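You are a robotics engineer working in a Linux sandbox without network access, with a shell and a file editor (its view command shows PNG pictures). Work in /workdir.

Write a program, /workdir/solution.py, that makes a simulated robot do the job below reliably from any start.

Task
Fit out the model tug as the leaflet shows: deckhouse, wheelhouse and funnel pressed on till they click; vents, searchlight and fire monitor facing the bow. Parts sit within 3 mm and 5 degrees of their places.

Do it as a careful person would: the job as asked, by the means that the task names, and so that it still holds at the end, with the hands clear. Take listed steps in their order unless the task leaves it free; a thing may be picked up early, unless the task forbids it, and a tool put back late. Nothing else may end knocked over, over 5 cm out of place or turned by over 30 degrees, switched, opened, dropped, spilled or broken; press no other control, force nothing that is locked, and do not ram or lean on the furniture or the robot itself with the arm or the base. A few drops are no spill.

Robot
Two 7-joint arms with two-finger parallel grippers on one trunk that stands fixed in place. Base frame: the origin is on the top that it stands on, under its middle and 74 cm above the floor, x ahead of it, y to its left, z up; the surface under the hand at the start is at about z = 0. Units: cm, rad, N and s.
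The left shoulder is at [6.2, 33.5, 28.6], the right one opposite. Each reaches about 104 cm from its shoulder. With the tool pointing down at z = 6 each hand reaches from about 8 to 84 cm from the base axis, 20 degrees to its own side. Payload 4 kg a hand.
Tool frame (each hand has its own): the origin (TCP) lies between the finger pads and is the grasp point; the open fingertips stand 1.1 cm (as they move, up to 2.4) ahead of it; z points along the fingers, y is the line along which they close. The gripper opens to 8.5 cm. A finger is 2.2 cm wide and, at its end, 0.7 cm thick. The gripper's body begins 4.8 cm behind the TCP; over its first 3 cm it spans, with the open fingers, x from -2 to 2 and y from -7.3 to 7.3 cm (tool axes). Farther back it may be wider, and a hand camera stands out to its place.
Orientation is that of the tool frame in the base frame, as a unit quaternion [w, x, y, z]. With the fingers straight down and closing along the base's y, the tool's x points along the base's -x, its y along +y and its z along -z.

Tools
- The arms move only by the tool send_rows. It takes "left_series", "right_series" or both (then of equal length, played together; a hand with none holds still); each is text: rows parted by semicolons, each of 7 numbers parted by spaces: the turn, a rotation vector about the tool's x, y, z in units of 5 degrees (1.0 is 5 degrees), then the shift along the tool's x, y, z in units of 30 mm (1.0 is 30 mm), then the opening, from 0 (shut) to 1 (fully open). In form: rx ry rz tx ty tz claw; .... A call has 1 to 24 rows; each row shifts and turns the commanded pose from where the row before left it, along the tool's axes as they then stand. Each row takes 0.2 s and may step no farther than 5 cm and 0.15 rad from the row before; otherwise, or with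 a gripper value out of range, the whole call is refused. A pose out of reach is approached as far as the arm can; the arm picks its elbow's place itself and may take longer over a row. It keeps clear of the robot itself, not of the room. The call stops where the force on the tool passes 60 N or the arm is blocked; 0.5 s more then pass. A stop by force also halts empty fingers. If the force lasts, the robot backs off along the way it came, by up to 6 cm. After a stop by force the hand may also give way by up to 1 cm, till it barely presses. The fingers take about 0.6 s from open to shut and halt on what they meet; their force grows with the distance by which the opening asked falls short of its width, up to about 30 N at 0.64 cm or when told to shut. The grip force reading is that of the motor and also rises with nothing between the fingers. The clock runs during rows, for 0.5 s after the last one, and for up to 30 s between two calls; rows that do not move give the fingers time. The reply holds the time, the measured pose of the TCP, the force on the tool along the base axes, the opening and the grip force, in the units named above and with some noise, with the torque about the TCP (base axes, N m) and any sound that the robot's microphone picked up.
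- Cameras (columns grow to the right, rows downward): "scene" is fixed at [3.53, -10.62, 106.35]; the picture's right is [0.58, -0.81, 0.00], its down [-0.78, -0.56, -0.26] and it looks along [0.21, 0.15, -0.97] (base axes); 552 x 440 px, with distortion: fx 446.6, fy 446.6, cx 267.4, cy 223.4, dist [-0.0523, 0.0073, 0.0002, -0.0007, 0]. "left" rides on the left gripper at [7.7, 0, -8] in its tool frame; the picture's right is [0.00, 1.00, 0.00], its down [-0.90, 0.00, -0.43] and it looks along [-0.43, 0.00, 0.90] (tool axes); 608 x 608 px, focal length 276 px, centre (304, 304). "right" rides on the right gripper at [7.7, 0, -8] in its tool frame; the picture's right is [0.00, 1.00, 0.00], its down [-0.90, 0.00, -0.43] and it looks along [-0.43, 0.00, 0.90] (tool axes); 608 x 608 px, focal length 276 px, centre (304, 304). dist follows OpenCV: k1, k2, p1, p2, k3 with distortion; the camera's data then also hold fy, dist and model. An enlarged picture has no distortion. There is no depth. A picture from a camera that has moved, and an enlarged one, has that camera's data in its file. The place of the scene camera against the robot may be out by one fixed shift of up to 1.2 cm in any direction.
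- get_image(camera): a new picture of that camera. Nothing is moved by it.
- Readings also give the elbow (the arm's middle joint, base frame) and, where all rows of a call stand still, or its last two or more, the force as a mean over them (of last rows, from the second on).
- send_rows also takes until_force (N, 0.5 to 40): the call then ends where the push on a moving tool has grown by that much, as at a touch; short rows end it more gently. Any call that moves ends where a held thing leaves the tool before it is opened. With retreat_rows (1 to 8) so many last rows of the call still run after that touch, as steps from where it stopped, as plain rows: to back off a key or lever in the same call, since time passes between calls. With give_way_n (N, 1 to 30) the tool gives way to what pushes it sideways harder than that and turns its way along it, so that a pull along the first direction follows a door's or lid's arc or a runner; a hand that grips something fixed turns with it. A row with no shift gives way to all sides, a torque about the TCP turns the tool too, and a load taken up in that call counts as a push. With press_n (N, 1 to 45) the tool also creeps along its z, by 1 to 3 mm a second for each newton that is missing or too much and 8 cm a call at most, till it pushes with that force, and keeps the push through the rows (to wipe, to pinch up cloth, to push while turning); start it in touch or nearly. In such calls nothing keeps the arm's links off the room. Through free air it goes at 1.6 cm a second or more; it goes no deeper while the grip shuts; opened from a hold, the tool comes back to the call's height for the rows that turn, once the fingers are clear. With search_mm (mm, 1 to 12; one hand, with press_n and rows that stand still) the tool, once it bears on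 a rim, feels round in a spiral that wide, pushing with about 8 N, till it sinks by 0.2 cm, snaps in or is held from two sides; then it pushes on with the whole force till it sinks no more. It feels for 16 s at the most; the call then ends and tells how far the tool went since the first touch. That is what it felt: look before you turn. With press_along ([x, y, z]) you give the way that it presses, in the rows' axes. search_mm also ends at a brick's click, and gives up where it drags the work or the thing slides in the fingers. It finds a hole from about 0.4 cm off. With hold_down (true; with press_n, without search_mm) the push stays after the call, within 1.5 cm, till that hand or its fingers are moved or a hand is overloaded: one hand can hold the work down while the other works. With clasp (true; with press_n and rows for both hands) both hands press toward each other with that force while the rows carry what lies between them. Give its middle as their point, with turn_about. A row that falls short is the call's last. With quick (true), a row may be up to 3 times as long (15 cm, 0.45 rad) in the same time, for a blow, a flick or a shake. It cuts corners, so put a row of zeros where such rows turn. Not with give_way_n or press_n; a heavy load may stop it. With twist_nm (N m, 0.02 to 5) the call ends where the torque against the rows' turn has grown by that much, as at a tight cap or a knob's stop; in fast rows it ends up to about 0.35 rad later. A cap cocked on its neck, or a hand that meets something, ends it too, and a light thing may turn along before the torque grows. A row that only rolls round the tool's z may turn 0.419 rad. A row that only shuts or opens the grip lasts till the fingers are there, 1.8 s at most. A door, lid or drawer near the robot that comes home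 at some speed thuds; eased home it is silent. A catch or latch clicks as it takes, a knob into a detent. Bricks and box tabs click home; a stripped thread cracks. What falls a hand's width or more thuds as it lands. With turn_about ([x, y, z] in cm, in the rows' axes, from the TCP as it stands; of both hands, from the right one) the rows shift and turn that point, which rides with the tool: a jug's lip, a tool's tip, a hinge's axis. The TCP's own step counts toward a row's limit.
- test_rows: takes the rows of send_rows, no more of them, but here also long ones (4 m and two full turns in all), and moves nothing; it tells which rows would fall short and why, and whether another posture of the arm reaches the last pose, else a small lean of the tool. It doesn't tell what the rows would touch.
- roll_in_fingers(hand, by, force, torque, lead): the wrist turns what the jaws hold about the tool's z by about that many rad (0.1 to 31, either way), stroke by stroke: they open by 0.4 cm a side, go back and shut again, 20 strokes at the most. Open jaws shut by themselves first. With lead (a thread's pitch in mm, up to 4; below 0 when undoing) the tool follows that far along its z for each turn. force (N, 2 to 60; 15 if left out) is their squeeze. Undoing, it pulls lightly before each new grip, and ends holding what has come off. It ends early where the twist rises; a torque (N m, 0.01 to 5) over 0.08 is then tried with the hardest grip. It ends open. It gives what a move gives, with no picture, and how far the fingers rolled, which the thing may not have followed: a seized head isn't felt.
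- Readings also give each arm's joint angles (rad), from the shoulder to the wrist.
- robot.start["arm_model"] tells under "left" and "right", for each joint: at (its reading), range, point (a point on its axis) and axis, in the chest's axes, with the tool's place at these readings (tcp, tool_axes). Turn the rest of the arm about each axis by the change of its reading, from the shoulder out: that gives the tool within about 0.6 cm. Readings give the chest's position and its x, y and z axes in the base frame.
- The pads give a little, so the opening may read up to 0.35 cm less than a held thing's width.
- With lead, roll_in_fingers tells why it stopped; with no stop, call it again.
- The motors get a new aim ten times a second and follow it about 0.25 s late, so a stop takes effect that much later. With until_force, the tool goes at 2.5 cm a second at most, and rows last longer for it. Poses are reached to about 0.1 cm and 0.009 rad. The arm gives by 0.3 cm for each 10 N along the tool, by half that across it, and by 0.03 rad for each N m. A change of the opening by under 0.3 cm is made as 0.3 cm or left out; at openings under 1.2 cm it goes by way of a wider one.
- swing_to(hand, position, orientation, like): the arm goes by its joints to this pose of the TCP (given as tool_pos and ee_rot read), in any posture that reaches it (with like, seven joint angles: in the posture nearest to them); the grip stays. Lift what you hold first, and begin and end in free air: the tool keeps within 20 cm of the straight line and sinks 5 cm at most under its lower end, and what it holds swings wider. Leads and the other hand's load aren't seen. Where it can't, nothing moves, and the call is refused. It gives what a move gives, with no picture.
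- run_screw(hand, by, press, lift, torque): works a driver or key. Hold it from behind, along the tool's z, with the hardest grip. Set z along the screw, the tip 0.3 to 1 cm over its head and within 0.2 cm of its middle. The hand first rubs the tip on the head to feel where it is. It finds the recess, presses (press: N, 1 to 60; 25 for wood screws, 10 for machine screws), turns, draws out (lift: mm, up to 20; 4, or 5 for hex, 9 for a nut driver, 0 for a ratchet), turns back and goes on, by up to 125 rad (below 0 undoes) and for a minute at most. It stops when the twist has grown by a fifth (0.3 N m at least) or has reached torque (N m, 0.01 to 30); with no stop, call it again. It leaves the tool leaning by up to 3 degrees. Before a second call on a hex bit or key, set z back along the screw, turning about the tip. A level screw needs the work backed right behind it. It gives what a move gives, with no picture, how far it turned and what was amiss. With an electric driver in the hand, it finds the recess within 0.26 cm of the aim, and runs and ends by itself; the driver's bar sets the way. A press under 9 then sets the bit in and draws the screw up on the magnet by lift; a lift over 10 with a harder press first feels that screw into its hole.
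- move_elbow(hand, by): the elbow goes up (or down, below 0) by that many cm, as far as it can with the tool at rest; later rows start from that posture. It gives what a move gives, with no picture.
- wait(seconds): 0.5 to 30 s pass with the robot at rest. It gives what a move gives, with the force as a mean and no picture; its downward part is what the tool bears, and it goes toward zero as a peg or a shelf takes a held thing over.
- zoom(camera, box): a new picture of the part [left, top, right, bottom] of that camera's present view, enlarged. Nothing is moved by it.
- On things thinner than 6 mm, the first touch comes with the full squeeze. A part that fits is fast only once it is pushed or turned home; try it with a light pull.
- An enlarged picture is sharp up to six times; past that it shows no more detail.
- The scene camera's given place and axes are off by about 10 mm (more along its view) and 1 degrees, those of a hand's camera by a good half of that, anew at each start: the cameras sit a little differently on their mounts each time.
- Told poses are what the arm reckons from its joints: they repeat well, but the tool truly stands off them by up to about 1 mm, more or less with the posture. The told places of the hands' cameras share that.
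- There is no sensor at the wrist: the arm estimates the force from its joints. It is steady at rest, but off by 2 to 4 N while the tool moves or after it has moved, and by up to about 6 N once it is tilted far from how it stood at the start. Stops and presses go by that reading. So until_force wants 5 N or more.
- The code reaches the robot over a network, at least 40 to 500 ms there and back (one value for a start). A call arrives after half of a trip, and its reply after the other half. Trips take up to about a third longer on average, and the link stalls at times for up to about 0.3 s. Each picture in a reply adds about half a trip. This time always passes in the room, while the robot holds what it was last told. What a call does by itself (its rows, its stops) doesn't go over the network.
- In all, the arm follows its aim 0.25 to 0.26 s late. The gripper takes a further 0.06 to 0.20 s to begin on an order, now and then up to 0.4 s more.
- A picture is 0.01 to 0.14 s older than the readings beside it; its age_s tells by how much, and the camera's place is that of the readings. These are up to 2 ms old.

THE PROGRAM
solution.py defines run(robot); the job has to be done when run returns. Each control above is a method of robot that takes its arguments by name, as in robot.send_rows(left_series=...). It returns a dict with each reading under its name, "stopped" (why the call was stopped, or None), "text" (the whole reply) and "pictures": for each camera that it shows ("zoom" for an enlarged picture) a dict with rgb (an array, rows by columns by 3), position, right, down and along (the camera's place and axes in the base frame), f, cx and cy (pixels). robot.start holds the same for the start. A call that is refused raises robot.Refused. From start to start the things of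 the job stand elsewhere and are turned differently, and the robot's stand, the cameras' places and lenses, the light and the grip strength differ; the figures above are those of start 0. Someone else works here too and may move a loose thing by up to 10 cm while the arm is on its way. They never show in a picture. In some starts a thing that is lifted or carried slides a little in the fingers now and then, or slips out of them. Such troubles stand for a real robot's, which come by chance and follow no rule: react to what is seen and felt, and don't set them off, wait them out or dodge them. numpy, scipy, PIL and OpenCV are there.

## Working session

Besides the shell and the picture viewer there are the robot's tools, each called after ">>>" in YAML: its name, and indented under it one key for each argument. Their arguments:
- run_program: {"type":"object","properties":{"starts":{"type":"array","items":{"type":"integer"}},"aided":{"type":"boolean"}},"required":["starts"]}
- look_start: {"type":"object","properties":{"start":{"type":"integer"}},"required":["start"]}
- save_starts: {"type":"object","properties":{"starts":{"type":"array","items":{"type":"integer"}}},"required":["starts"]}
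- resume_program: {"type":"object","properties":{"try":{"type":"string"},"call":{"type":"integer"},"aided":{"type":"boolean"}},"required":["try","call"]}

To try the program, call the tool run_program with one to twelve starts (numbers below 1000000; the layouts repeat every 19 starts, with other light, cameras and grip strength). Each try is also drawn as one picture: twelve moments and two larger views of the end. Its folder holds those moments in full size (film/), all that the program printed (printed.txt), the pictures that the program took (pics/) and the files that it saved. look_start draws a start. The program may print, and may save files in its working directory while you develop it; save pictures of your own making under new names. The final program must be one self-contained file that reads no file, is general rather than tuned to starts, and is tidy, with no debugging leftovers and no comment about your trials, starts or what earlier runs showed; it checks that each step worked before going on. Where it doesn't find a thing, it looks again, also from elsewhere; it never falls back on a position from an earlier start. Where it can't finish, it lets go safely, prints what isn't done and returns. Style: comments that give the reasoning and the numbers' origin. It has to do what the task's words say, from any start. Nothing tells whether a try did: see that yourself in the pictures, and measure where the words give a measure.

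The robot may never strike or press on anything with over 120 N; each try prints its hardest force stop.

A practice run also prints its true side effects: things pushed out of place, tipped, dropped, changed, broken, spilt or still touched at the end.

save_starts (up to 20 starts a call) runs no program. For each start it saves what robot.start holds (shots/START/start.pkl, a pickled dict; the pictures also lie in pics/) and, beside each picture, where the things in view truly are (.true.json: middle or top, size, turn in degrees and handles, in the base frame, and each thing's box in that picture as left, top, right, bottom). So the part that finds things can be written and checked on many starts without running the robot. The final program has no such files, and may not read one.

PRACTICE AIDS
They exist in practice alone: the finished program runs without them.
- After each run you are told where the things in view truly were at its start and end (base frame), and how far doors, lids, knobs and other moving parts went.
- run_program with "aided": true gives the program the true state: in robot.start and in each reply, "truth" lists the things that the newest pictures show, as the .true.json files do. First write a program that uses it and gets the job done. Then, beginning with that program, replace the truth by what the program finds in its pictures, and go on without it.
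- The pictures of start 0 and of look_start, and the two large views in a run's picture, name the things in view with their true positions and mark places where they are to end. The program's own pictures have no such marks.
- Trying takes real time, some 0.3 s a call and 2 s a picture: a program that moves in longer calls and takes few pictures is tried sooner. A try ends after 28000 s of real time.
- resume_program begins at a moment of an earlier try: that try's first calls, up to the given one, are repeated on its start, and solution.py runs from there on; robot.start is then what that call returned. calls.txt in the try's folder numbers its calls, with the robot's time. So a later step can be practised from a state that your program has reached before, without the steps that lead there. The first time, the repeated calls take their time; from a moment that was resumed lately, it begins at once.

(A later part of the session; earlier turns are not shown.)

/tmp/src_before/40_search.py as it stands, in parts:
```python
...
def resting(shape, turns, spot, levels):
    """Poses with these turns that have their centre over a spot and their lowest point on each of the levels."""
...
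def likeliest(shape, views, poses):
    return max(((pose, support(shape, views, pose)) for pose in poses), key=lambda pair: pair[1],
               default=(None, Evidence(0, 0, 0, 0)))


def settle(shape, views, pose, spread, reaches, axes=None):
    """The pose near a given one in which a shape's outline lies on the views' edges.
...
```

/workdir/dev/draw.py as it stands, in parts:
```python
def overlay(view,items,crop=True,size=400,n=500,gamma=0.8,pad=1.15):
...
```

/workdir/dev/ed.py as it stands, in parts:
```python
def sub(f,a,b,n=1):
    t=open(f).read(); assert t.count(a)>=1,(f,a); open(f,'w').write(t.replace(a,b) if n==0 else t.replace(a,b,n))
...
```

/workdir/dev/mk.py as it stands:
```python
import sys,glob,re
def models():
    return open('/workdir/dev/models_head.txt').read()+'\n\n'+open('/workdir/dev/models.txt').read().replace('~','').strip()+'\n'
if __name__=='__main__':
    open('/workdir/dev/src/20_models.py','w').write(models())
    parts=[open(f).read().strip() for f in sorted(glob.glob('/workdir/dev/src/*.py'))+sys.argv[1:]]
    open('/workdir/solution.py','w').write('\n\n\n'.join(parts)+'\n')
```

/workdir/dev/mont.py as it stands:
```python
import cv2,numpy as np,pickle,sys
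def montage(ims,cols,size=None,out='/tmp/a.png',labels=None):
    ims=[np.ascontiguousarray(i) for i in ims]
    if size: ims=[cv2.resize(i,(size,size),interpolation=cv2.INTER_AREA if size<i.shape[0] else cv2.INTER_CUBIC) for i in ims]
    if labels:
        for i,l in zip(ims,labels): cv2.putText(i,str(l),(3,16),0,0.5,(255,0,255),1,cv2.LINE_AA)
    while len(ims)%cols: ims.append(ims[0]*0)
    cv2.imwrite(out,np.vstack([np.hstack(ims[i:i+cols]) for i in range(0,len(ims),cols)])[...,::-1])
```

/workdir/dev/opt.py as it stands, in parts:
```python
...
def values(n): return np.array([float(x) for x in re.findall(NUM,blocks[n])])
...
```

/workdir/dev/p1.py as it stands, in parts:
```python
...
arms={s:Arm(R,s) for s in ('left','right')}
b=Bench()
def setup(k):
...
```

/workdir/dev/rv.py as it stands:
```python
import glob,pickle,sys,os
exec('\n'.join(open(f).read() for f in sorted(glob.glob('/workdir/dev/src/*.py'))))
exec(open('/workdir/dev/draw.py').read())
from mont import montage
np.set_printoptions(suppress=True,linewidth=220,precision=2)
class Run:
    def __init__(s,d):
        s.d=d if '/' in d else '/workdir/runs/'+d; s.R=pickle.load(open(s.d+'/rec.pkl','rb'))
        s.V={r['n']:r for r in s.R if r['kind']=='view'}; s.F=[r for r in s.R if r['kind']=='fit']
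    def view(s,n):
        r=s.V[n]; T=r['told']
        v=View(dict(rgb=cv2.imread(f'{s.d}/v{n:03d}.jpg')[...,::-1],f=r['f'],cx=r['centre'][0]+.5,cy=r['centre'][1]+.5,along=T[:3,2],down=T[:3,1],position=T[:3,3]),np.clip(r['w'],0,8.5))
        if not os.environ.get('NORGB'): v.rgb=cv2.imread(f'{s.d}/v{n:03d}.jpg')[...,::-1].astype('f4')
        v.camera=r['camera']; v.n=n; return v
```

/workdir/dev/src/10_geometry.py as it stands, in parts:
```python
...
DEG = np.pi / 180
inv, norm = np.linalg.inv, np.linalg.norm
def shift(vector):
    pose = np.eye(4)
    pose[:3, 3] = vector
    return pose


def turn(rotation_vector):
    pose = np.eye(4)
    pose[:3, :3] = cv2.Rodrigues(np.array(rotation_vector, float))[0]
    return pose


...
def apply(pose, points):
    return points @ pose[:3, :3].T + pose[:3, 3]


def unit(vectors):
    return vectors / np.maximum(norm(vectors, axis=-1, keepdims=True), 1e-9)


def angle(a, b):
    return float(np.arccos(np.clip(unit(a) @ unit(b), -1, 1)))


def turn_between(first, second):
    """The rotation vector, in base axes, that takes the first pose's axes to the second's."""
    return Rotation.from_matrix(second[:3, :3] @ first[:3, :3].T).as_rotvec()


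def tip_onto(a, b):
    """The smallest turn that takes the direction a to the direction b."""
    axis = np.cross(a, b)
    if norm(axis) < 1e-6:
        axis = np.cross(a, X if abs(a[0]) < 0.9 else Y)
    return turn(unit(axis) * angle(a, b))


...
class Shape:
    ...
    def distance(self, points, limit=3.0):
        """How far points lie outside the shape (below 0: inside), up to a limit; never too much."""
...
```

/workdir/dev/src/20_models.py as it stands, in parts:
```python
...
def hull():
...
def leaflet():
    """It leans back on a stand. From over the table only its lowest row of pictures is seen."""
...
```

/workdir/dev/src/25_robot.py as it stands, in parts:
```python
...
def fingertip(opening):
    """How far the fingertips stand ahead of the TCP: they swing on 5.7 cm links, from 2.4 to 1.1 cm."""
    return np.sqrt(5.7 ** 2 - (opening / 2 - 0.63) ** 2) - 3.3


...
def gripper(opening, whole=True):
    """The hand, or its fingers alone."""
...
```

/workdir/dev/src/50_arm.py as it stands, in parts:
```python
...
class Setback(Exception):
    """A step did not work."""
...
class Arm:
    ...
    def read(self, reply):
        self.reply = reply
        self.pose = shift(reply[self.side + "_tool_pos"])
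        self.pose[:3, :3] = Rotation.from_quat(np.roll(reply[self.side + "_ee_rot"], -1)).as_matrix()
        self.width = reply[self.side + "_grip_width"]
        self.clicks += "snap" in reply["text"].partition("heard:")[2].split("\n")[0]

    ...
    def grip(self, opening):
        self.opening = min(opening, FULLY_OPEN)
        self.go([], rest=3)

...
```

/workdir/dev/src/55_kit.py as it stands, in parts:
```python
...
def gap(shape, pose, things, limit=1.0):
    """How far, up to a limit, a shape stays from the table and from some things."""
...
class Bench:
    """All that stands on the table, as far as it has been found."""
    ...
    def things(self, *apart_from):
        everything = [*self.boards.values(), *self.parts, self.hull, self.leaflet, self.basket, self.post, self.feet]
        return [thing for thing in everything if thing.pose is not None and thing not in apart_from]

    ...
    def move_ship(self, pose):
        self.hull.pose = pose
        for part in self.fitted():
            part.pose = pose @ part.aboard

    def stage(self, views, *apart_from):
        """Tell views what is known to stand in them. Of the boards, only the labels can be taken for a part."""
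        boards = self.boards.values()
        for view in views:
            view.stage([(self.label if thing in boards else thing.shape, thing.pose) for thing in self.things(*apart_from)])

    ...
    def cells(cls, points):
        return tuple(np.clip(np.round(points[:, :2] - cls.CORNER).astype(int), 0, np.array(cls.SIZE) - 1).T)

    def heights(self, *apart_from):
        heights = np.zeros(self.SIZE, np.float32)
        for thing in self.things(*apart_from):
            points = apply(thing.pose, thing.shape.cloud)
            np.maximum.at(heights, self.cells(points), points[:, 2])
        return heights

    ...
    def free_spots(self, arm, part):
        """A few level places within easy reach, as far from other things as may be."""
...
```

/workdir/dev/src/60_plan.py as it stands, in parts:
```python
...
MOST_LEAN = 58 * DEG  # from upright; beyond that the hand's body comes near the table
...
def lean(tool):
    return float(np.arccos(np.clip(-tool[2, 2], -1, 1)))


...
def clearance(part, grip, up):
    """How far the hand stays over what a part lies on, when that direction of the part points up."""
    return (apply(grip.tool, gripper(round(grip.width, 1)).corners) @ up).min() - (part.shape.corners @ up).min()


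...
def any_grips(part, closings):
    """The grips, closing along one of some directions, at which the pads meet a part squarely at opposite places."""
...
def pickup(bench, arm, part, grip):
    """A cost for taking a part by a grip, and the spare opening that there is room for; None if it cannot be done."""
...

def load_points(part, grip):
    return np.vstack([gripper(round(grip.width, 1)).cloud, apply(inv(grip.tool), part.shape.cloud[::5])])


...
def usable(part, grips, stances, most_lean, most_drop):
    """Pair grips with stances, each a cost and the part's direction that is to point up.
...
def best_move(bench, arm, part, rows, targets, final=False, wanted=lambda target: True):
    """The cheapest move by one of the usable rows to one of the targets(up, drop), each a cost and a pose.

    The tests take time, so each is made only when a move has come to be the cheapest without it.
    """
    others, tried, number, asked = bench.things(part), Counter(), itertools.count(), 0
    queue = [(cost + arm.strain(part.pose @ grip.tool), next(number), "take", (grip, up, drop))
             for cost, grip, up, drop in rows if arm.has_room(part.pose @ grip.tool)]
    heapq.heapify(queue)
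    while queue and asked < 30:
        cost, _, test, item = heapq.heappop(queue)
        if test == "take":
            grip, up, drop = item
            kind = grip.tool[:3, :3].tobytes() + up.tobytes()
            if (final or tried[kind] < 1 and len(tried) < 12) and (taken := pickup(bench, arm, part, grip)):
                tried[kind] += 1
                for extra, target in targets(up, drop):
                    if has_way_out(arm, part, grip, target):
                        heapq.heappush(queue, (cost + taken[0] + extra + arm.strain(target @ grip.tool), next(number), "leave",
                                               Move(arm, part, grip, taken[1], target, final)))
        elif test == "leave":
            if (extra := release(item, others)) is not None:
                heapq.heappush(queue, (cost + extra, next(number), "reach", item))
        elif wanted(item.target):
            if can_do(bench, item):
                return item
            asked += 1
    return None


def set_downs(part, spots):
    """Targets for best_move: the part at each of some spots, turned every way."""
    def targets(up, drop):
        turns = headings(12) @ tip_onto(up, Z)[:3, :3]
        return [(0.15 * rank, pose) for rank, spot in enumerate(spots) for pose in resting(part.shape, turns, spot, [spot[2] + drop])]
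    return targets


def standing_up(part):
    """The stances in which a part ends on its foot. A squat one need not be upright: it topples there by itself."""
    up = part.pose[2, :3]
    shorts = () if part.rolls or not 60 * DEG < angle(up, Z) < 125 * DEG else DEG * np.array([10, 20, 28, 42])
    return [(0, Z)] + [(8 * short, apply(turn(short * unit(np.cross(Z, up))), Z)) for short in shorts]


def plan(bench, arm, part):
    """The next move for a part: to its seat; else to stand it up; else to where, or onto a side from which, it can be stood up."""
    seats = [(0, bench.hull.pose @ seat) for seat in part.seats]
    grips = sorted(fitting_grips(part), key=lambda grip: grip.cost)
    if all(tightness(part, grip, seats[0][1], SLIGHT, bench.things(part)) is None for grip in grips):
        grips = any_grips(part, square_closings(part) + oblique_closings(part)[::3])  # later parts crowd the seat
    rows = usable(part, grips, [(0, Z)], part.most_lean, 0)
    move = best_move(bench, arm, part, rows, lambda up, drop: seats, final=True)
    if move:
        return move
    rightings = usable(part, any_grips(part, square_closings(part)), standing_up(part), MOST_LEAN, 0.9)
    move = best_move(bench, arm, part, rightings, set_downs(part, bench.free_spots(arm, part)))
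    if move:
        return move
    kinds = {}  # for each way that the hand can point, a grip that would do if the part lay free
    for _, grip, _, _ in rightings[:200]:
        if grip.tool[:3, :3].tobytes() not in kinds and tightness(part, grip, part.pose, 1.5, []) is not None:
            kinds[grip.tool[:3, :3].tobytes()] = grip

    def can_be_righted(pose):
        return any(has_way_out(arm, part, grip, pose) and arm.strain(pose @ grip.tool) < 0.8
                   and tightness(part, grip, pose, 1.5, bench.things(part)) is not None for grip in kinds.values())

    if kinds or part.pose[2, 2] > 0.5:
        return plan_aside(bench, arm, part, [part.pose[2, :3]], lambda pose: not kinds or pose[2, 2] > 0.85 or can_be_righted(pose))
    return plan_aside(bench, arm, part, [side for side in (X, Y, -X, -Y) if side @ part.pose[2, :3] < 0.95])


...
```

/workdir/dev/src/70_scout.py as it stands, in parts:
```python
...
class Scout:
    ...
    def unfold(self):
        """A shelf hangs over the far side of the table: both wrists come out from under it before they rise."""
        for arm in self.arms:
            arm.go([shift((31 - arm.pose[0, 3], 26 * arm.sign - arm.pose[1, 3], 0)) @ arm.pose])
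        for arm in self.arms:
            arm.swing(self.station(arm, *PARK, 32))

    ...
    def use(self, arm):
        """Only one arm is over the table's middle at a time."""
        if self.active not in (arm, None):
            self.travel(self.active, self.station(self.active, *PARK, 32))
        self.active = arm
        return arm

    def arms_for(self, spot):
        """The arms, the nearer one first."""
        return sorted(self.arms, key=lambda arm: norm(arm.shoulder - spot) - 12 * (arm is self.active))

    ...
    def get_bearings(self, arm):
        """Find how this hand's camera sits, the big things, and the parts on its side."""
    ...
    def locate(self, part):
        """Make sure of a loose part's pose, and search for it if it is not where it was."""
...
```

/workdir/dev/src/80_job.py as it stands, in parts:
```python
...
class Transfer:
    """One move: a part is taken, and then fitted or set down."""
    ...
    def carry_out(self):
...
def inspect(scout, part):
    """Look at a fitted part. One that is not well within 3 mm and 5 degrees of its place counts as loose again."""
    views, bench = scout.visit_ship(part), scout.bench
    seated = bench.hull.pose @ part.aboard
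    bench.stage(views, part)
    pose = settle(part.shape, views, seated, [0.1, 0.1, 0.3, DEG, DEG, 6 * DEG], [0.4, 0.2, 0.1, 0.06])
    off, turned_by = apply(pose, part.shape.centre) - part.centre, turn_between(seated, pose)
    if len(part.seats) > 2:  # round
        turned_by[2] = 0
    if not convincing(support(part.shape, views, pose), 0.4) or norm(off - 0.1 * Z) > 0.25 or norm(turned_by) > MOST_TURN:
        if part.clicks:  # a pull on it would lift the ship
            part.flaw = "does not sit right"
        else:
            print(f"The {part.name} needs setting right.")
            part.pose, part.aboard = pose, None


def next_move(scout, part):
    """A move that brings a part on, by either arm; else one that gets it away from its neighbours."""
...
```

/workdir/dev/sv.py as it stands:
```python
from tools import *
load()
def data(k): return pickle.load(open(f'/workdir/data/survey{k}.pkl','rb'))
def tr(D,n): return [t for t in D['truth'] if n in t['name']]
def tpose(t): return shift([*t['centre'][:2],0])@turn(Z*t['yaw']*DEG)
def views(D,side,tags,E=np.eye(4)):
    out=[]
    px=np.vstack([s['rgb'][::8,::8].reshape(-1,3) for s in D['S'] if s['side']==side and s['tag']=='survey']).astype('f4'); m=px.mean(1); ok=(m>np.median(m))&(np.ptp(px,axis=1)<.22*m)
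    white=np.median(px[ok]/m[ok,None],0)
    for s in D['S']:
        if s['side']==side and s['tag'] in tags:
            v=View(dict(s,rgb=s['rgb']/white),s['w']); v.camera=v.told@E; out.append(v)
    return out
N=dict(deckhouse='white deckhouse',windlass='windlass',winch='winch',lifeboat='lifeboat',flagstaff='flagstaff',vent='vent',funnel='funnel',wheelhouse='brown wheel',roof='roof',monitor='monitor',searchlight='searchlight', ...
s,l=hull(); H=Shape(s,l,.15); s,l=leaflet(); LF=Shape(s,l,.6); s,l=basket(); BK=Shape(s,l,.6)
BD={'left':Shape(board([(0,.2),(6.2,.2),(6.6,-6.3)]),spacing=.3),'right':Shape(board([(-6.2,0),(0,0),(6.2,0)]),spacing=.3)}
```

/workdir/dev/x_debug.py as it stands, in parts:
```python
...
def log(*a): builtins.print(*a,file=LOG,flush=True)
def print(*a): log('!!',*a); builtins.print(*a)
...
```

```bash
cd /workdir/dev; cp -r src /tmp/src_bak; cat ed.py; python3 - <<'E'
import re
f='src/60_plan.py'; s=open(f).read()
old=s[s.index('def standing_up(part):'):s.index('def plan(bench')]
new='''def standing_up(part):
    """The stances in which a part ends on its foot. It need not be upright: it rocks there by itself.

    One with a round foot may roll as it does so, and is kept to about half the angle at which it would tip over.
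    """
    up, corners = part.pose[2, :3], part.shape.corners
    tipping = np.arctan2(corners[corners[:, 2] < 0.01, 0].max(), part.shape.skin[:, 2].mean())
    shorts = tipping * np.array([0.3, 0.55]) if part.rolls else DEG * np.array([10, 20, 28, 42])
    lying = 60 * DEG < angle(up, Z) < 125 * DEG
    return [(0, Z)] + [(8 * short, apply(turn(short * unit(np.cross(Z, up))), Z)) for short in shorts if lying]


'''
s=s.replace(old,new)
s=s.replace('''def load_points(part, grip):''','''def snags(part, grip, up, drop):
    """Whether a part that drops out of the fingers lands on one of them, and is thrown over."""
    fingers = gripper(round(grip.width + 0.4, 1), whole=False)
    return drop > 0.15 and fingers.distance(apply(inv(grip.tool), part.body.cloud - drop * up), 0.1).min() < 0


def load_points(part, grip):''')
s=s.replace('''            if (final or tried[kind] < 1 and len(tried) < 12) and (taken := pickup(bench, arm, part, grip)):''','''            fresh = final or tried[kind] < 1 and len(tried) < 12
            if fresh and not snags(part, grip, up, drop) and (taken := pickup(bench, arm, part, grip)):''')
open(f,'w').write(s)
f='src/80_job.py'; s=open(f).read()
s=s.replace('''    bench.stage(views, part)
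    pose = settle(part.shape, views, seated, [0.1, 0.1, 0.3, DEG, DEG, 6 * DEG], [0.4, 0.2, 0.1, 0.06])
''','''
    def settled(spin):
        return settle(part.shape, views, seated @ turn(Z * spin), [0.1, 0.1, 0.3, DEG, DEG, 6 * DEG], [0.4, 0.2, 0.1, 0.06])

    bench.stage(views, part)
    spins = np.arange(0, 2 * np.pi / len(part.seats), 20 * DEG) if part.rolls else [0]  # on one peg it may face any way
    pose = settled(turn_between(seated, likeliest(part.shape, views, map(settled, spins))[0])[2])
''')
open(f,'w').write(s)
E
grep -n "def distance" -A22 src/10_geometry.py; grep -n "cloud\b" src/10_geometry.py; grep -n "def turn_between" -A4 src/10_geometry.py
```

```text
def sub(f,a,b,n=1):
    t=open(f).read(); assert t.count(a)>=1,(f,a); open(f,'w').write(t.replace(a,b) if n==0 else t.replace(a,b,n))
def block(f,start,end,new):
    t=open(f).read(); a=t.index(start); b=t.index(end,a+1) if end else len(t); open(f,'w').write(t[:a]+new+t[b:])
201:    def distance(self, points, limit=3.0):
202-        """How far points lie outside the shape (below 0: inside), up to a limit; never too much."""
203-        points, result = points.astype(np.float32), np.full(len(points), limit)
204-        tested = np.flatnonzero((np.abs(points - self.centre) < self.half_size + limit).all(1))
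205-        near = cdist(self.solid_centres, points[tested]) < self.solid_radii[:, None] + limit
206-        ends = np.cumsum(self.plane_counts)
207-        for solid in np.flatnonzero(near.any(1)):
208-            planes, chosen = self.planes[ends[solid] - self.plane_counts[solid]:ends[solid]], tested[near[solid]]
209-            result[chosen] = np.minimum(result[chosen], (points[chosen] @ planes[:, :3].T + planes[:, 3]).max(1))
210-        return result
211-
212-    def hides(self, points, eye, grow=-0.012):
213-        """Which points the shape hides from an eye. It is shrunk a little, so as not to hide its own skin."""
214-        rays = unit(points - eye)
215-        centres = self.solid_centres - eye
216-        miss = (centres ** 2).sum(1) - (rays @ centres.T) ** 2
217-        near = miss < (self.solid_radii + 2 * max(grow, 0)) ** 2
218-        hidden, tested = np.zeros(len(points), bool), near.any(1)
219-        if tested.any():
220-            planes, firsts = self._planes_of(near.any(0))
221-            outside = (planes[:, :3] @ eye + planes[:, 3] - grow).astype(np.float32)
222-            approach = (eye - points[tested]).astype(np.float32) @ planes[:, :3].T + np.float32(1e-12)
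223-            crossing = outside / approach
169:        self.cloud = np.vstack([sparse(points, spacing), sparse(np.vstack([self.edges[:, :3], self.skin]), 2 * spacing)])
64:def turn_between(first, second):
65-    """The rotation vector, in base axes, that takes the first pose's axes to the second's."""
66-    return Rotation.from_matrix(second[:3, :3] @ first[:3, :3].T).as_rotvec()
67-
68-
```

```bash
cd /workdir/dev; export OMP_NUM_THREADS=1; cat > p6.py <<'E'
from p1 import *
def stable(p,rng):
    c=p.shape.skin.mean(0); d=unit(rng.normal(size=3)*(1,1,.1))
    for _ in range(300):
        t=unit(d+.04*rng.normal(size=(30,3))); t=np.vstack([t,d]); d=t[((p.shape.corners-c)@t.T).max(0).argmin()]
    return -d
rng=np.random.default_rng(int(sys.argv[1]))
for i in map(int,sys.argv[2:]):
    k=rng.integers(19); setup(k); p=b.parts[i]
    for q in b.parts[:i]: q.aboard=q.seats[0]
    b.move_ship(b.hull.pose)
    for _ in range(200):
        c=p.centre*(1,1,0)+(loc:=np.append(rng.uniform(-8,8,2),0))
        up=stable(p,rng); Rm=(turn(Z*rng.uniform(0,7))@tip_onto(up,Z))[:3,:3]
        p.pose=resting(p.shape,Rm[None],c,[.9*(.5<b.heights(p)[b.cells(c[None])][0]<1)])[0]
        if gap(p.shape,shift(.15*Z)@p.pose,b.things(p))>0.02: break
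    line=f'{k} {p.name} {up.round(1)}'; t=time.time()
    for it in range(5):
        for arm in sorted(arms.values(),key=lambda a:norm(a.shoulder-p.centre)):
            if m:=plan(b,arm,p): break
        if m is None: line+=' NONE'; break
        lv=.88*(b.heights(p)[b.cells(m.target[None,:3,3])][0]>.5)
        line+=f' ({lean(p.pose@m.grip.tool)/DEG:.0f},{lean(m.target@m.grip.tool)/DEG:.0f})'
        if m.target[2,2]>.5:
            line+=f' short {angle(m.target[:3,2],Z)/DEG:.0f} drop {apply(m.target,p.shape.corners)[:,2].min()-lv:.2f} w {m.grip.width:.2f} y {m.grip.tool[:3,1].round(1)} tip {apply(m.grip.tool,fingertip(m.grip.width)*Z).round(2)} cost {m.grip.cost:.1f} clear {clearance(p,m.grip,p.pose[2,:3]):.2f}'; break
        p.pose=resting(p.shape,m.target[None,:3,:3],apply(m.target,p.shape.centre),[lv])[0]
    print(line,f'{time.time()-t:.0f}s',flush=True)
E
python3 p6.py 1 10 10 10 10 10 10 10 10 & python3 p6.py 2 4 4 4 7 7 7 11 11 5 5 > /tmp/o2; wait; cat /tmp/o2
```

```text
8 fire monitor [-0.2 -1.  -0. ] (8,8) (24,51) short 15 drop 0.47 w 1.09 y [ 1.  -0.2  0. ] tip [-0.07 -0.27  0.31] cost 2.1 clear 0.39 2s
9 fire monitor [-0.2 -1.  -0. ] (56,26) short 8 drop 0.18 w 1.10 y [-1.   0.2 -0. ] tip [-0.16 -0.68  0.25] cost 1.3 clear 0.34 1s
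15 fire monitor [-0.2  1.   0. ] (48,27) short 15 drop 0.00 w 1.14 y [ 1.   0.2 -0. ] tip [-0.1   0.49  0.39] cost 1.3 clear 0.23 1s
13 fire monitor [-0.2  1.  -0. ] (40,35) short 15 drop 0.26 w 1.10 y [-1.  -0.2  0. ] tip [-0.09  0.35  0.28] cost 1.1 clear 0.21 1s
6 fire monitor [-0.2  1.  -0. ] (48,27) short 15 drop -0.00 w 1.14 y [-1.  -0.2  0. ] tip [-0.1   0.49  0.39] cost 1.4 clear 0.23 1s
3 fire monitor [-0.2  1.  -0. ] (48,27) short 15 drop 0.00 w 1.14 y [ 1.   0.2 -0. ] tip [-0.1   0.49  0.39] cost 1.3 clear 0.23 1s
10 fire monitor [-0.2  1.  -0. ] (0,0) (48,28) short 15 drop 0.00 w 1.14 y [ 1.   0.2 -0. ] tip [-0.1   0.49  0.39] cost 1.4 clear 0.23 2s
14 fire monitor [-0.2 -1.  -0. ] (57,26) short 8 drop 0.16 w 1.09 y [-1. -0. -0.] tip [-0.   -0.82  0.3 ] cost 2.2 clear 0.16 1s
15 flagstaff [ 0.1  1.  -0.1] (0,0) (48,40) short 6 drop 0.28 w 1.07 y [1. 0. 0.] tip [0.   0.52 0.45] cost 1.6 clear 0.17 2s
4 flagstaff [ 0.1  1.  -0.1] (48,40) short 6 drop 0.28 w 1.07 y [1. 0. 0.] tip [0.   0.51 0.45] cost 1.6 clear 0.18 1s
14 flagstaff [ 0.1  1.  -0.1] (48,40) short 6 drop 0.28 w 1.07 y [1. 0. 0.] tip [0.   0.52 0.45] cost 1.6 clear 0.17 1s
16 funnel [ 0.8 -0.6 -0. ] (32,49) short 9 drop 0.00 w 2.58 y [-0.6 -0.8 -0. ] tip [-0.18  0.14  1.49] cost 0.2 clear 0.55 2s
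12 funnel [ 0.6 -0.8 -0. ] (16,16) (48,42) short 0 drop 0.00 w 2.58 y [0.8 0.6 0. ] tip [-0.12  0.16  1.27] cost 0.2 clear 0.34 3s
4 funnel [-0.8  0.6 -0. ] (16,16) (32,49) short 9 drop 0.00 w 2.58 y [ 0.6  0.8 -0. ] tip [-0.04  0.03  1.03] cost 0.4 clear 0.82 5s
11 searchlight [-1.  -0.   0.1] (0,0) (32,52) short 0 drop -0.00 w 1.27 y [ 0. -1.  0.] tip [-0.02  0.    1.27] cost 0.5 clear 0.10 3s
5 searchlight [ 0.1 -1.   0. ] (24,50) short 13 drop 0.04 w 1.38 y [-1. -0. -0.] tip [ 0.04 -0.08  0.83] cost 0.8 clear 0.14 1s
2 port vent [ 0.6 -0.8 -0. ] (0,0) (48,31) short 11 drop 0.36 w 1.00 y [-0.8 -0.6 -0. ] tip [ 0.37 -0.47  0.1 ] cost 1.5 clear 0.35 3s
16 port vent [ 0.6 -0.8 -0. ] (32,47) short 11 drop 0.19 w 1.00 y [0.8 0.6 0. ] tip [ 0.35 -0.44  0.52] cost 2.9 clear 0.55 1s
```

```bash
cd /workdir/dev; python3 - <<'E'
from ed import *
sub('src/60_plan.py','standing_up(part), MOST_LEAN, 0.9)','standing_up(part), MOST_LEAN, 0.4 if part.rolls else 0.9)')
E
cat > x_topple.py <<'E'
def stable(p,rng):
    c=p.shape.skin.mean(0); d=unit(rng.normal(size=3)*(1,1,.1))
    for _ in range(300):
        t=unit(d+.04*rng.normal(size=(30,3))); t=np.vstack([t,d]); d=t[((p.shape.corners-c)@t.T).max(0).argmin()]
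    return -d
def fit_out(robot,scout):
    rng=np.random.default_rng(int(abs(robot.start['pictures']['left']['f'])*1000)); b=scout.bench
    scout.unfold()
    for arm in scout.arms: scout.get_bearings(arm)
    for i in (4,5,4,5,10,10,11,10,10,11,10,10):
        p=b.parts[i]; line=p.name[-7:]+':'
        if time.time()-T0>1900: break
        try:
            scout.locate(p); p.failures=[]
            if p.pose[2,2]>.9:
                arm=scout.use(scout.arms_for(p.centre)[0]); up=stable(p,rng)
                rows=usable(p,any_grips(p,[X,Y,unit(np.cross(up,Z))]),[(0,up)],MOST_LEAN,.6); tg=set_downs(p,b.free_spots(arm,p))
                m=best_move(b,arm,p,rows,lambda u,d:[(rng.uniform(0,3),t) for c,t in tg(u,d)])
                if not m: print(line,'cannot lay'); continue
                log('LAY',p.name); Transfer(scout,m).carry_out()
            for _ in range(6):
                m=next_move(scout,p)
                if p.pose[2,2]>.9: line+=' UP'; break
                if m.final: line+=' final?'; break
                lv=.88*(b.heights(p)[b.cells(m.target[None,:3,3])][0]>.5)
                line+=f' ({lean(p.pose@m.grip.tool)/DEG:.0f},{lean(m.target@m.grip.tool)/DEG:.0f}'+(f' s{angle(m.target[:3,2],Z)/DEG:.0f} d{apply(m.target,p.shape.corners)[:,2].min()-lv:.2f})' if m.target[2,2]>.5 else ')')
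                try: Transfer(scout,m).carry_out()
                except Setback as e: line+=f' [{str(e)[-28:]}]'
        except Setback as e: line+=f' [{e}]'
        builtins.print(line); log('RESULT',line)
    TRUTH.clear(); raise Setback('end')
def print(*a):
    log('!!',*a)
    if 'real' in a[0] or 'Stopped' in a[0]: builtins.print(*a)
def verdict(r): pass
E
python3 mk.py x_debug.py x_topple.py; ./lg 023_start284 170 | grep -v "others" | awk '/PLAN.* lifeboat/{f=1} /PLAN flagstaff/{f=0} /PLAN.* funnel/{f=1} /PLAN.* wheelhouse/{f=0} f' | grep -v "ship True\|trim" | head -90
```

```text
PLAN aside lifeboat left 5s at 794s #357 final=False w=5.00 y=[0 1. 0.] tip=[0.27 0 1.29] lean 24->24 spare 1.5 take=[17.67 26.47 2.57] leave=[38.26 34.53 3.44]
PLAN lifeboat left 5s at 794s #357 final=False w=5.00 y=[0 1. 0.] tip=[0.27 0 1.29] lean 24->24 spare 1.5 take=[17.67 26.47 2.57] leave=[38.26 34.53 3.44]
 take lifeboat v[55] -11:30/15/96 c=[17.2 26.49 0.88] t80 y-177 TRUE d=[0 0 0.] t80 y-177
!! Setback: the lifeboat does not lie as it did.
 found lifeboat v[56, 58] 8:87/76/100 low 0.05 c=[17.17 26.43 0.93] t80 y-179 TRUE d=[0 0.1 0] t80 y-177
PLAN aside lifeboat left 4s at 828s #382 final=False w=5.00 y=[0 1. 0.] tip=[-0.05 0 2.72] lean 32->32 spare 1.5 take=[16.59 26.41 3.] leave=[32.52 17.71 3.]
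PLAN lifeboat left 5s at 828s #382 final=False w=5.00 y=[0 1. 0.] tip=[-0.05 0 2.72] lean 32->32 spare 1.5 take=[16.59 26.41 3.] leave=[32.52 17.71 3.]
 take lifeboat v[60] -7:28/40/95 c=[17.2 26.44 0.88] t80 y-178 TRUE d=[0 0.1 0.] t80 y-177
!! Setback: the lifeboat does not lie as it did.
 found lifeboat v[61, 63] 7:86/75/100 low 0.06 c=[17.18 26.43 0.94] t80 y-178 TRUE d=[0 0.1 0] t80 y-177
PLAN aside lifeboat left 5s at 862s #406 final=False w=5.00 y=[0 1. 0.] tip=[0.27 0 1.29] lean 24->24 spare 1.5 take=[17.68 26.47 2.57] leave=[38.26 34.53 3.45]
PLAN lifeboat left 6s at 862s #406 final=False w=5.00 y=[0 1. 0.] tip=[0.27 0 1.29] lean 24->24 spare 1.5 take=[17.68 26.47 2.57] leave=[38.26 34.53 3.45]
 take lifeboat v[65] -12:24/15/94 c=[17.27 26.5 0.88] t80 y-176 TRUE d=[-0.1 0 0.] t80 y-177
!! Setback: the lifeboat does not lie as it did.
 found lifeboat v[66, 68] 8:87/78/100 low 0.06 c=[17.16 26.42 0.93] t80 y-179 TRUE d=[0 0.1 0] t80 y-177
PLAN aside lifeboat left 3s at 890s #430 final=False w=5.00 y=[0 -1. 0.] tip=[0.27 0 1.29] lean 24->24 spare 1.5 take=[17.67 26.45 2.57] leave=[45.27 29.46 2.57]
PLAN lifeboat left 4s at 890s #430 final=False w=5.00 y=[0 -1. 0.] tip=[0.27 0 1.29] lean 24->24 spare 1.5 take=[17.67 26.45 2.57] leave=[45.27 29.46 2.57]
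 take lifeboat v[70] 10:85/95/100 c=[17.26 26.46 0.88] t80 y-178 TRUE d=[-0.1 0 0.] t80 y-177
 go grip #445 t=581 p=[17.74 26.41 3.] F=[1. 0 13.] w=4.03 
 ** MOVED #446 orange lifeboat [16.9, 26.9, 0.9] y-91 t89 -> [17.1, 26.7, 0.9] y-174 t80
 go grip #446 t=583 p=[17.76 26.4 3.03] F=[1. 1. 1.] w=6.47 
!! Setback: the fingers did not get hold of the lifeboat.
 found lifeboat v[71, 73] 7:88/73/100 low 0.10 c=[17.1 26.58 0.98] t80 y-174 TRUE d=[0 0.1 -0.1] t80 y-174
PLAN aside lifeboat left 4s at 933s #467 final=False w=5.00 y=[0 1. 0.] tip=[0.05 0 2.46] lean 32->32 spare 1.5 take=[16.73 26.58 2.86] leave=[45. 29.32 2.86]
PLAN lifeboat left 5s at 933s #467 final=False w=5.00 y=[0 1. 0.] tip=[0.05 0 2.46] lean 32->32 spare 1.5 take=[16.73 26.58 2.86] leave=[45. 29.32 2.86]
 take lifeboat v[75] -0:46/63/100 c=[17. 26.63 0.88] t80 y-174 TRUE d=[0.1 0.1 0.] t80 y-174
 go grip #479 t=619 p=[16.63 26.6 2.9] F=[1. 0 1.] w=5.0 
!! The lifeboat has slid in the fingers.
 grip v76 66 84 85 61 23 30 83 23 38 [-0.05 -0.01 -0.06] [0 -1.3 0] w=5.0 t78 y-175 TRUE d=[0.1 0 0] t80 y179
 grip v77 84 82 [0.01 0 0] [0 0 0] w=5.0 t80 y91 TRUE d=[0 -0.1 0.1] t81 y84
 go lay #488 t=634 until_force=5 p=[45.01 29.36 2.82] F=[0 0 3.] w=5.0 row 12 touch
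 ** MOVED #489 orange lifeboat [45.1, 28.9, 0.9] y83 t81 -> [45.1, 28.9, 0.9] y89 t80
 go grip #489 t=635 p=[45.01 29.36 2.81] F=[0 1. 2.] w=6.59 
 found lifeboat v[78, 80] 7:91/71/100 low 0.06 c=[45.07 28.77 0.93] t79 y-90 TRUE d=[0 0.1 0] t80 y89
PLAN lifeboat left 3s at 1003s #509 final=False w=5.00 y=[0 -1. 0] tip=[0.05 0 1.1] lean 40->39 spare 1.5 take=[45.09 30.18 2.54] leave=[39.19 34.31 3.59]
 take lifeboat v[82] 4:93/51/100 c=[45.08 28.89 0.87] t79 y-90 TRUE d=[0 0 0.] t80 y89
 go grip #520 t=668 p=[45.05 30.29 2.56] F=[1. 0 0] w=5.0 
 grip v83 86 82 [-0.02 0.02 -0.01] [0 0 0.] w=5.0 t80 y-90 TRUE d=[0 -0.1 0.1] t81 y104
 grip v84 84 88 [0.03 -0.01 -0.02] [0 0 0] w=5.0 t0 y-30 TRUE d=[0.1 0.1 -0.1] t2 y152
 go lay #532 t=685 until_force=5 p=[39.18 34.31 3.68] F=[1. 1. 2.] w=5.0 row 12 touch
 go grip #533 t=687 p=[39.18 34.31 3.67] F=[1. 1. 2.] w=6.59 
 found lifeboat v[85, 87] 12:92/96/100 low 0.99 c=[38.05 34.92 2.03] t0 y-28 TRUE d=[0 0.1 0] t0 y153
PLAN lifeboat left 13s at 1084s #549 final=True w=2.02 y=[1. 0 0.] tip=[0 0 0.9] lean 0->0 spare 1.5 take=[38.03 34.93 4.19] leave=[11.7 -1.63 9.49]
 take lifeboat v[89] 10:89/95/100 c=[38.02 34.93 1.92] t0 y-28 TRUE d=[0.1 0.1 0.1] t0 y153
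 go grip #563 t=726 p=[38.05 34.96 4.15] F=[0 0 0.] w=1.96 
 grip v90 82 87 [0 0.01 0] [0 0 0] w=1.96 t0 y-28 TRUE d=[0 0.1 0.] t0 y153
 grip v91 78 78 [0 0 0] [0 0 0.] w=1.96 t0 y-155 TRUE d=[0.1 0 0.1] t0 y25
 grip v92 81 81 [0 0 0] [0 0 0.] w=1.96 t0 y-155 TRUE d=[0.1 0 0.] t0 y25
 go thread #581 t=753 until_force=6 p=[11.76 -1.61 9.46] F=[0 -1. 2.] w=1.96 row 11 touch
 go press_down #582 t=755 press_n=10 p=[11.76 -1.61 9.46] F=[0 1. 9.] w=1.96 
 thread True [0.03 0.02 0.01]
 go grip #583 t=757 p=[11.75 -1.62 9.46] F=[0 -1. 2.] w=2.48 
 inspect lifeboat v[93, 94] 10:92/90/100 c=[11.69 -1.64 7.31] t0 y-155 TRUE d=[0.1 0 0] t0 y26
 SEATED lifeboat [0.01 -0.03 0.08] [0.2 0.2 0.1]
 found flagstaff v[95, 97] 6:89/79/100 low 1.00 c=[23.57 26.01 3.74] t0 y-90 TRUE d=[0 0.1 -0.1] t0 y-90
PLAN funnel left 5s at 1627s #860 final=False w=2.59 y=[-0.75 -0.66 0] tip=[0.35 -0.4 0.63] lean 40->51 spare 0.9 take=[42.67 17.82 3.75] leave=[35.77 26.57 3.43]
 take funnel v[143] 6:74/85/100 c=[42.72 17.7 1.39] t91 y-156 TRUE d=[0 0.1 -0.1] t90 y-157
 go take #870 t=1095 until_force=8 p=[43.34 16.19 5.91] F=[0 1. 3.] w=3.51 row 4 touch
 go grip #871 t=1096 p=[43.35 16.18 5.9] F=[0 1. 3.] w=3.51 
!! Setback: the fingers did not get hold of the funnel.
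 found funnel v[144, 146] 9:76/86/100 low -0.02 c=[42.71 17.7 1.37] t91 y-156 TRUE d=[0 0.1 -0.1] t90 y-157
PLAN funnel left 5s at 1675s #893 final=False w=2.59 y=[-0.87 -0.49 0] tip=[0.26 -0.46 0.64] lean 40->51 spare 0.5 take=[42.67 17.81 3.74] leave=[35.16 22.95 3.4]
 take funnel v[148] 7:77/84/100 c=[42.73 17.69 1.39] t91 y-156 TRUE d=[0 0.1 -0.1] t90 y-157
 go take #902 t=1133 until_force=8 p=[43.33 16.46 5.5] F=[0 1. 3.] w=3.11 row 5 touch
 go grip #903 t=1134 p=[43.32 16.46 5.51] F=[0 1. 3.] w=3.11 
!! Setback: the fingers did not get hold of the funnel.
 found funnel v[149, 151] 9:75/87/100 low -0.02 c=[42.68 17.71 1.37] t91 y23 TRUE d=[0 0.1 -0.1] t90 y-157
PLAN funnel left 5s at 1723s #926 final=False w=2.59 y=[0.98 0.21 0] tip=[-0.11 0.51 0.65] lean 40->51 spare 0.9 take=[42.65 17.8 3.75] leave=[35.75 26.57 3.45]
 take funnel v[153] 6:77/82/100 c=[42.74 17.7 1.39] t91 y23 TRUE d=[0 0.1 -0.1] t90 y-157
 go take #934 t=1171 until_force=8 p=[43.04 16.97 4.69] F=[-1. 2. 3.] w=3.51 row 7 touch
 go grip #935 t=1172 p=[43.07 16.97 4.79] F=[-1. 2. 3.] w=3.51 
!! Setback: the fingers did not get hold of the funnel.
 found funnel v[154, 156] 8:76/85/100 low -0.08 c=[42.69 17.73 1.31] t91 y-159 TRUE d=[0 0.1 0] t90 y-157
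PLAN funnel left 6s at 1768s #957 final=False w=2.59 y=[-0.42 0.91 0] tip=[-0.49 -0.23 0.64] lean 40->51 spare 0.9 take=[42.66 17.83 3.76] leave=[35. 28.86 3.42]
 take funnel v[158] 6:74/84/100 c=[42.75 17.7 1.39] t91 y-158 TRUE d=[0 0.1 -0.1] t90 y-157
 go take #966 t=1210 until_force=8 p=[42.87 17.44 4.26] F=[-1. 1. 4.] w=3.51 row 7 touch
 go grip #967 t=1211 p=[42.86 17.43 4.26] F=[-1. 1. 3.] w=3.51 
!! Setback: the fingers did not get hold of the funnel.
 found funnel v[159, 161] 9:76/86/100 low -0.08 c=[42.67 17.71 1.31] t91 y23 TRUE d=[0 0.1 0] t90 y-157
PLAN funnel left 6s at 1817s #990 final=False w=2.59 y=[1. 0 0.] tip=[0 0.2 1.06] lean 40->51 spare 0.9 take=[42.71 17.38 3.4] leave=[35.01 23.25 3.44]
 take funnel v[163] 7:76/84/100 c=[42.73 17.7 1.38] t91 y23 TRUE d=[0 0.1 -0.1] t90 y-157
 go grip #1001 t=1252 p=[42.78 17.39 3.35] F=[0 1. 3.] w=2.59 
 grip v164 75 73 [-0.01 0 -0.01] [0 0 0] w=2.59 t91 y24 TRUE d=[0 0.1 -0.1] t90 y-157
 grip v165 76 76 [0 0.03 0] [0 0 0.] w=2.59 t0 y-150 TRUE d=[0.1 0.2 0] t1 y4
 go lay #1013 t=1271 until_force=5 p=[35.02 23.31 3.51] F=[-1. 0 4.] w=2.59 row 12 touch
 go grip #1014 t=1273 p=[35.01 23.31 3.51] F=[-1. 0 4.] w=4.14 
 found funnel v[166, 168] 15:87/68/100 low 1.04 c=[33.98 25.1 3.32] t0 y-137 TRUE d=[0 0.1 -0.1] t0 y4
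PLAN funnel left 3s at 1889s #1034 final=True w=2.72 y=[0.87 0.5 0.] tip=[0 0 2.] lean 0->0 spare 1.5 take=[33.95 25.12 5.25] leave=[20.48 2.53 12.96]
 take funnel v[170] 13:90/58/100 c=[33.91 25.16 3.18] t0 y-138 TRUE d=[0.1 0 0.] t0 y4
 go grip #1043 t=1301 p=[33.95 25.19 5.23] F=[1. 1. 2.] w=2.59 
```

```bash
cd /workdir/dev; grep -h "go take" ../runs/02[0-3]*/log.txt | grep -v "stops so far" | cut -c1-230; grep -h "go lay" ../runs/02[0-3]*/log.txt | grep -o "stop[0-9]*\|row [0-9]*" | sort | uniq -c; sed -n '868,871p' ../runs/023_start284/calls.txt | cut -c1-300; OMP_NUM_THREADS=1 python3 - <<'E'
from rv import *
R=Run('023_start284'); b=Bench(); ims=[]
for n,i in((55,3),(60,3),(70,3),(143,7)):
    f=[f for f in R.F if f['views']==[n]][0]; ims.append(overlay(R.view(n),[(b.parts[i].shape,f['pose'])],size=330,pad=1.4))
montage(ims,4)
E
```

```text
   go take #870 t=1095 until_force=8 p=[43.34 16.19  5.91] F=[-0.  1.  3.] w=3.51 stopped in row 4 (left hand): the force on the tool changed by as much as was asked; the commanded pose now lies on the row's line, as far along as 
   go take #902 t=1133 until_force=8 p=[43.33 16.46  5.5 ] F=[0. 1. 3.] w=3.11 stopped in row 5 (left hand): the force on the tool changed by as much as was asked; the commanded pose now lies on the row's line, as far along as the
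   go take #934 t=1171 until_force=8 p=[43.04 16.97  4.69] F=[-1.  2.  3.] w=3.51 stopped in row 7 (left hand): the force on the tool changed by as much as was asked; the commanded pose now lies on the row's line, as far along as 
   go take #966 t=1210 until_force=8 p=[42.87 17.44  4.26] F=[-1.  1.  4.] w=3.51 stopped in row 7 (left hand): the force on the tool changed by as much as was asked; the commanded pose now lies on the row's line, as far along as 
      2 row 10
     36 row 12
     51 row 13
     13 row 14
      1 row 15
      3 row 19
      9 row 20
      5 row 21
      1 row 24
      2 row 3
      1 row 5
      1 row 6
      1 row 9
    137 stop
868 1092.0 s zoom
869 1093.4 s send_rows
870 1094.9 s send_rows
871 1096.2 s send_rows
```

View /tmp/a.png

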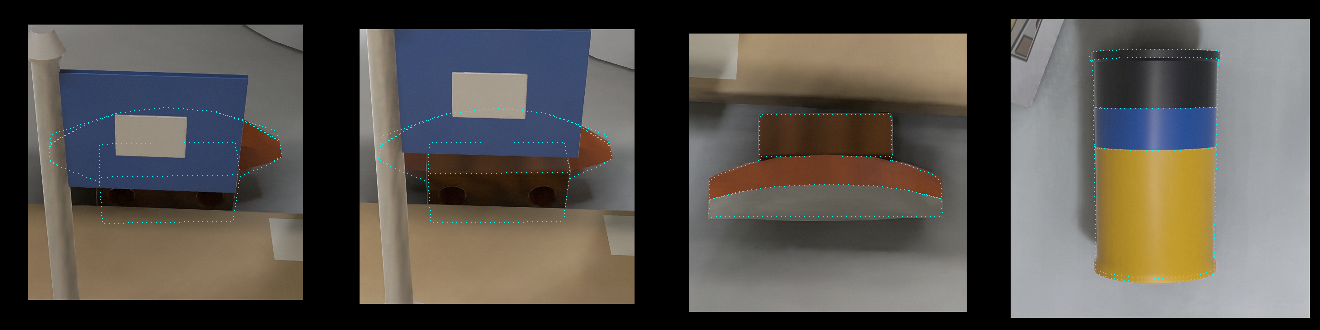

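```bash
cd /workdir/dev; OMP_NUM_THREADS=1 python3 - <<'E'
from rv import *
R=Run('023_start284'); last=None
for n,v in R.V.items():
    t=v['truth'].get('tug leaflet'); s=t and (t[0]['centre'],t[0]['yaw'],t[0]['tilt'])
    if s!=last: print(n,v['call'],s)
    last=s
b=Bench(); V=R.V[143]
for t in [b.hull,b.leaflet,b.basket,*b.boards.values()]+b.parts: t.pose=V['things'].get(t.name)
print(b.leaflet.pose[:3,3],np.arctan2(b.leaflet.pose[1,0],b.leaflet.pose[0,0])/DEG)
for p in ([43.34,16.19,5.91],[43.04,16.97,4.69],[42.78,17.39,3.35]):
    T=V['pose'].copy(); T[:3,3]=p
    print({t.name:round(gap(gripper(3.5),shift(0*Z)@T,[t],3),1) for t in b.things() if gap(gripper(3.5),T,[t],3)<gap(gripper(3.5),T,[],3)})
print(T)
E
grep -h -B3 -A2 "go lay.*row [3569] " ../runs/02[0-3]*/log.txt | sed 's/(.* hand).*//' | cut -c1-150 | head -40
```

```text
0 13 ([55.3, -3.1, 13.3], -89.0, 0)
143 868 ([55.5, -3.1, 13.3], -90.0, 0)
149 911 ([55.6, -3.0, 13.3], -90.0, 0)
154 943 ([55.7, -3.0, 13.3], -90.0, 0)
159 974 ([55.8, -3.0, 13.3], -90.0, 0)
[55.21 -3.07  0.  ] -89.5624427785045
{'funnel': np.int64(0), 'leaflet': np.int64(0)}
{'funnel': np.float64(0.5), 'leaflet': np.float64(0.3)}
{'funnel': np.float64(0.4), 'leaflet': np.float64(-0.2)}
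[[-0.3   0.92 -0.25 42.78]
 [ 0.71  0.39  0.59 17.39]
 [ 0.64  0.   -0.77  3.35]
 [ 0.    0.    0.    1.  ]]
   elbow right [36.9, -17.18, 52.4] 
   elbow right [40.0, -16.9, 47.49] 
  grip v209 71 73 [ 0.01 -0.   -0.01] [-0. -0. -0.] w=1.15 t0 y-30 TRUE d=[ 0.   0.3 -0. ] t9 y-35
   go lay #1338 t=2030 until_force=5 p=[ 44.79 -21.44   4.85] F=[3. 1. 1.] w=1.15 stopped in row 3 
  ** MOVED #1339 red fire monitor [44.1, -23.6, 4.4] y-35 t9 -> [42.9, -24.2, 1.7] y-143 t160
   go grip #1339 t=2032  p=[ 44.79 -21.43   4.87] F=[2. 0. 0.] w=2.72 
--
   elbow right [37.51, -16.91, 51.39] 
   elbow right [40.0, -14.69, 45.22] 
  grip v172 71 62 [ 0.   -0.01 -0.01] [ 0. -0.  0.] w=1.18 t0 y-30 TRUE d=[ 0.5  1.1 -0.1] t9 y-15
   go lay #1049 t=1463 until_force=5 p=[ 44.92 -20.62   4.79] F=[ 0. -2. -0.] w=1.18 stopped in row 3 
  ** MOVED #1050 red fire monitor [44.5, -22.9, 4.6] y-15 t9 -> [45.5, -23.3, 1.3] y-45 t93
   go grip #1050 t=1465  p=[ 44.91 -20.63   4.75] F=[ 1. -1. -2.] w=2.85 
--
   elbow right [37.6, -34.61, 56.32] 
!! The windlass has slid in the fingers.
  grip v38 18 75 75 41 79 74 73 74 13 [0.2  0.   0.11] [-0. 31.  0.] w=3.01 t73 y-179 TRUE d=[ 0.  -0.  -0.1] t42 y-180
   go lay #271 t=424 until_force=5 p=[ 35.99 -40.07   3.75] F=[-2.  0. -0.] w=3.01 stopped in row 6 
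  ** MOVED #272 green anchor windlass [34.0, -40.1, 2.8] y-180 t23 -> [40.0, -40.2, 1.0] y0 t90
   go grip #272 t=426  p=[ 35.99 -40.06   3.73] F=[0. 0. 1.] w=4.65 
--
  grip v39 91 90 [-0.06 -0.01  0.02] [-0.  0. -0.] w=1.68 t24 y94 TRUE d=[ 0.1 -0.   0. ] t24 y94
!! The winch has slid in the fingers.
  grip v40 73 88 89 38 88 44 81 35 35 [0.03 0.01 0.09] [ 0.  -2.9  0. ] w=1.68 t3 y60 TRUE d=[ 0.1 -0.  -0.1] t3 y60
   go lay #280 t=369 until_force=5 p=[34.03 16.97  4.38] F=[ 0. -0. -0.] w=1.68 stopped in row 9 
  ** MOVED #281 blue towing winch [34.1, 17.0, 2.0] y60 t0 -> [33.7, 17.1, 1.4] y59 t0
   go grip #281 t=371  p=[34.03 16.97  4.38] F=[ 0. -0. -0.] w=3.41 
--
   elbow left [20.5, 15.4, 64.0] 
!! The flagstaff has slid in the fingers.
  grip v75 61 78 78 62 81 78 64 79 77 [-0.12 -0.09  0.42] [13.1 -4.4  3.6] w=1.08 t100 y174 TRUE d=[-0. -0.  0.] t104 y174
   go lay #485 t=588 until_force=5 p=[32.75 15.22  2.75] F=[ 2. -1. -2.] w=1.08 stopped in row 5 
  ** MOVED #486 flagstaff [34.1, 17.9, 0.6] y176 t99 -> [34.2, 17.9, 0.4] y179 t96
   go grip #486 t=589  p=[32.73 15.27  2.8 ] F=[ 2. -4.  1.] w=2.71 
```

```bash
cd /workdir/dev; OMP_NUM_THREADS=1 python3 - <<'E'
from rv import *
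b=Bench()
for run,n,P,w in(('023_start284',143,[43.34,16.19,5.91],3.5),('023_start284',148,[43.33,16.46,5.5],3.1),('023_start284',153,[43.04,16.97,4.69],3.5),('023_start284',158,[42.87,17.44,4.26],3.5),('023_start284',163,[42.78,17.39,3.35],2.6),('023_start293',181,[48.42,-4.75,2.96],1.6),('023_start293',186,[48.7,-4.34,2.68],3.8),('023_start293',186,[48.7,-4.34,2.68],1.8)):
    R=Run(run); V=R.V[n]; L=V['things']['leaflet']; T=V['pose'].copy(); T[:3,3]=P
    t=V['truth']['tug leaflet'][0]; g=gripper(w)
    d=b.leaflet.shape.distance(apply(inv(L)@T,g.cloud)); i=d.argmin()
    print(n,'gap',d[i].round(2),'hand pt',g.cloud[i],'in leaflet',apply(inv(L)@T,g.cloud[i]),'model',L[:2,3],round(np.arctan2(L[1,0],L[0,0])/DEG,1),'true',t['centre'],t['yaw'],t.get('size'))
E
```

```text
143 gap 0.8 hand pt [-1.6   6.65 -6.86] in leaflet [-16.73  -3.41  10.16] model [55.21 -3.07] -89.6 true [55.5, -3.1, 13.3] -90.0 [42.0, 19.3, 26.5]
148 gap 0.55 hand pt [-1.6   6.6  -6.77] in leaflet [-17.03  -3.48   9.64] model [55.21 -3.07] -89.6 true [55.5, -3.1, 13.3] -90.0 [42.0, 19.3, 26.5]
153 gap 0.3 hand pt [-1.6   6.65 -6.86] in leaflet [-17.49  -3.7    8.91] model [55.21 -3.07] -89.6 true [55.6, -3.0, 13.3] -90.0 [42.0, 19.3, 26.5]
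158 gap 0.18 hand pt [-1.6   6.65 -6.86] in leaflet [-18.    -3.85   8.49] model [55.21 -3.07] -89.6 true [55.7, -3.0, 13.3] -90.0 [42.0, 19.3, 26.5]
163 gap 0.17 hand pt [-1.6   6.54 -6.64] in leaflet [-17.9   -4.35   7.78] model [55.21 -3.07] -89.6 true [55.8, -3.0, 13.3] -90.0 [42.0, 19.3, 26.5]
181 gap 0.65 hand pt [-1.1  1.5  2.4] in leaflet [ 2.12 -9.73  1.01] model [59.73 -0.42] -86.0 true [59.9, -0.4, 13.3] -86.0 [42.0, 19.3, 26.5]
186 gap 0.29 hand pt [-1.1  -2.6   2.26] in leaflet [ 5.49 -9.71  0.42] model [59.73 -0.42] -86.0 true [60.0, -0.4, 13.3] -86.0 [42.0, 19.3, 26.5]
186 gap 0.37 hand pt [-1.1  -1.6   2.39] in leaflet [ 4.51 -9.9   0.28] model [59.73 -0.42] -86.0 true [60.0, -0.4, 13.3] -86.0 [42.0, 19.3, 26.5]
```

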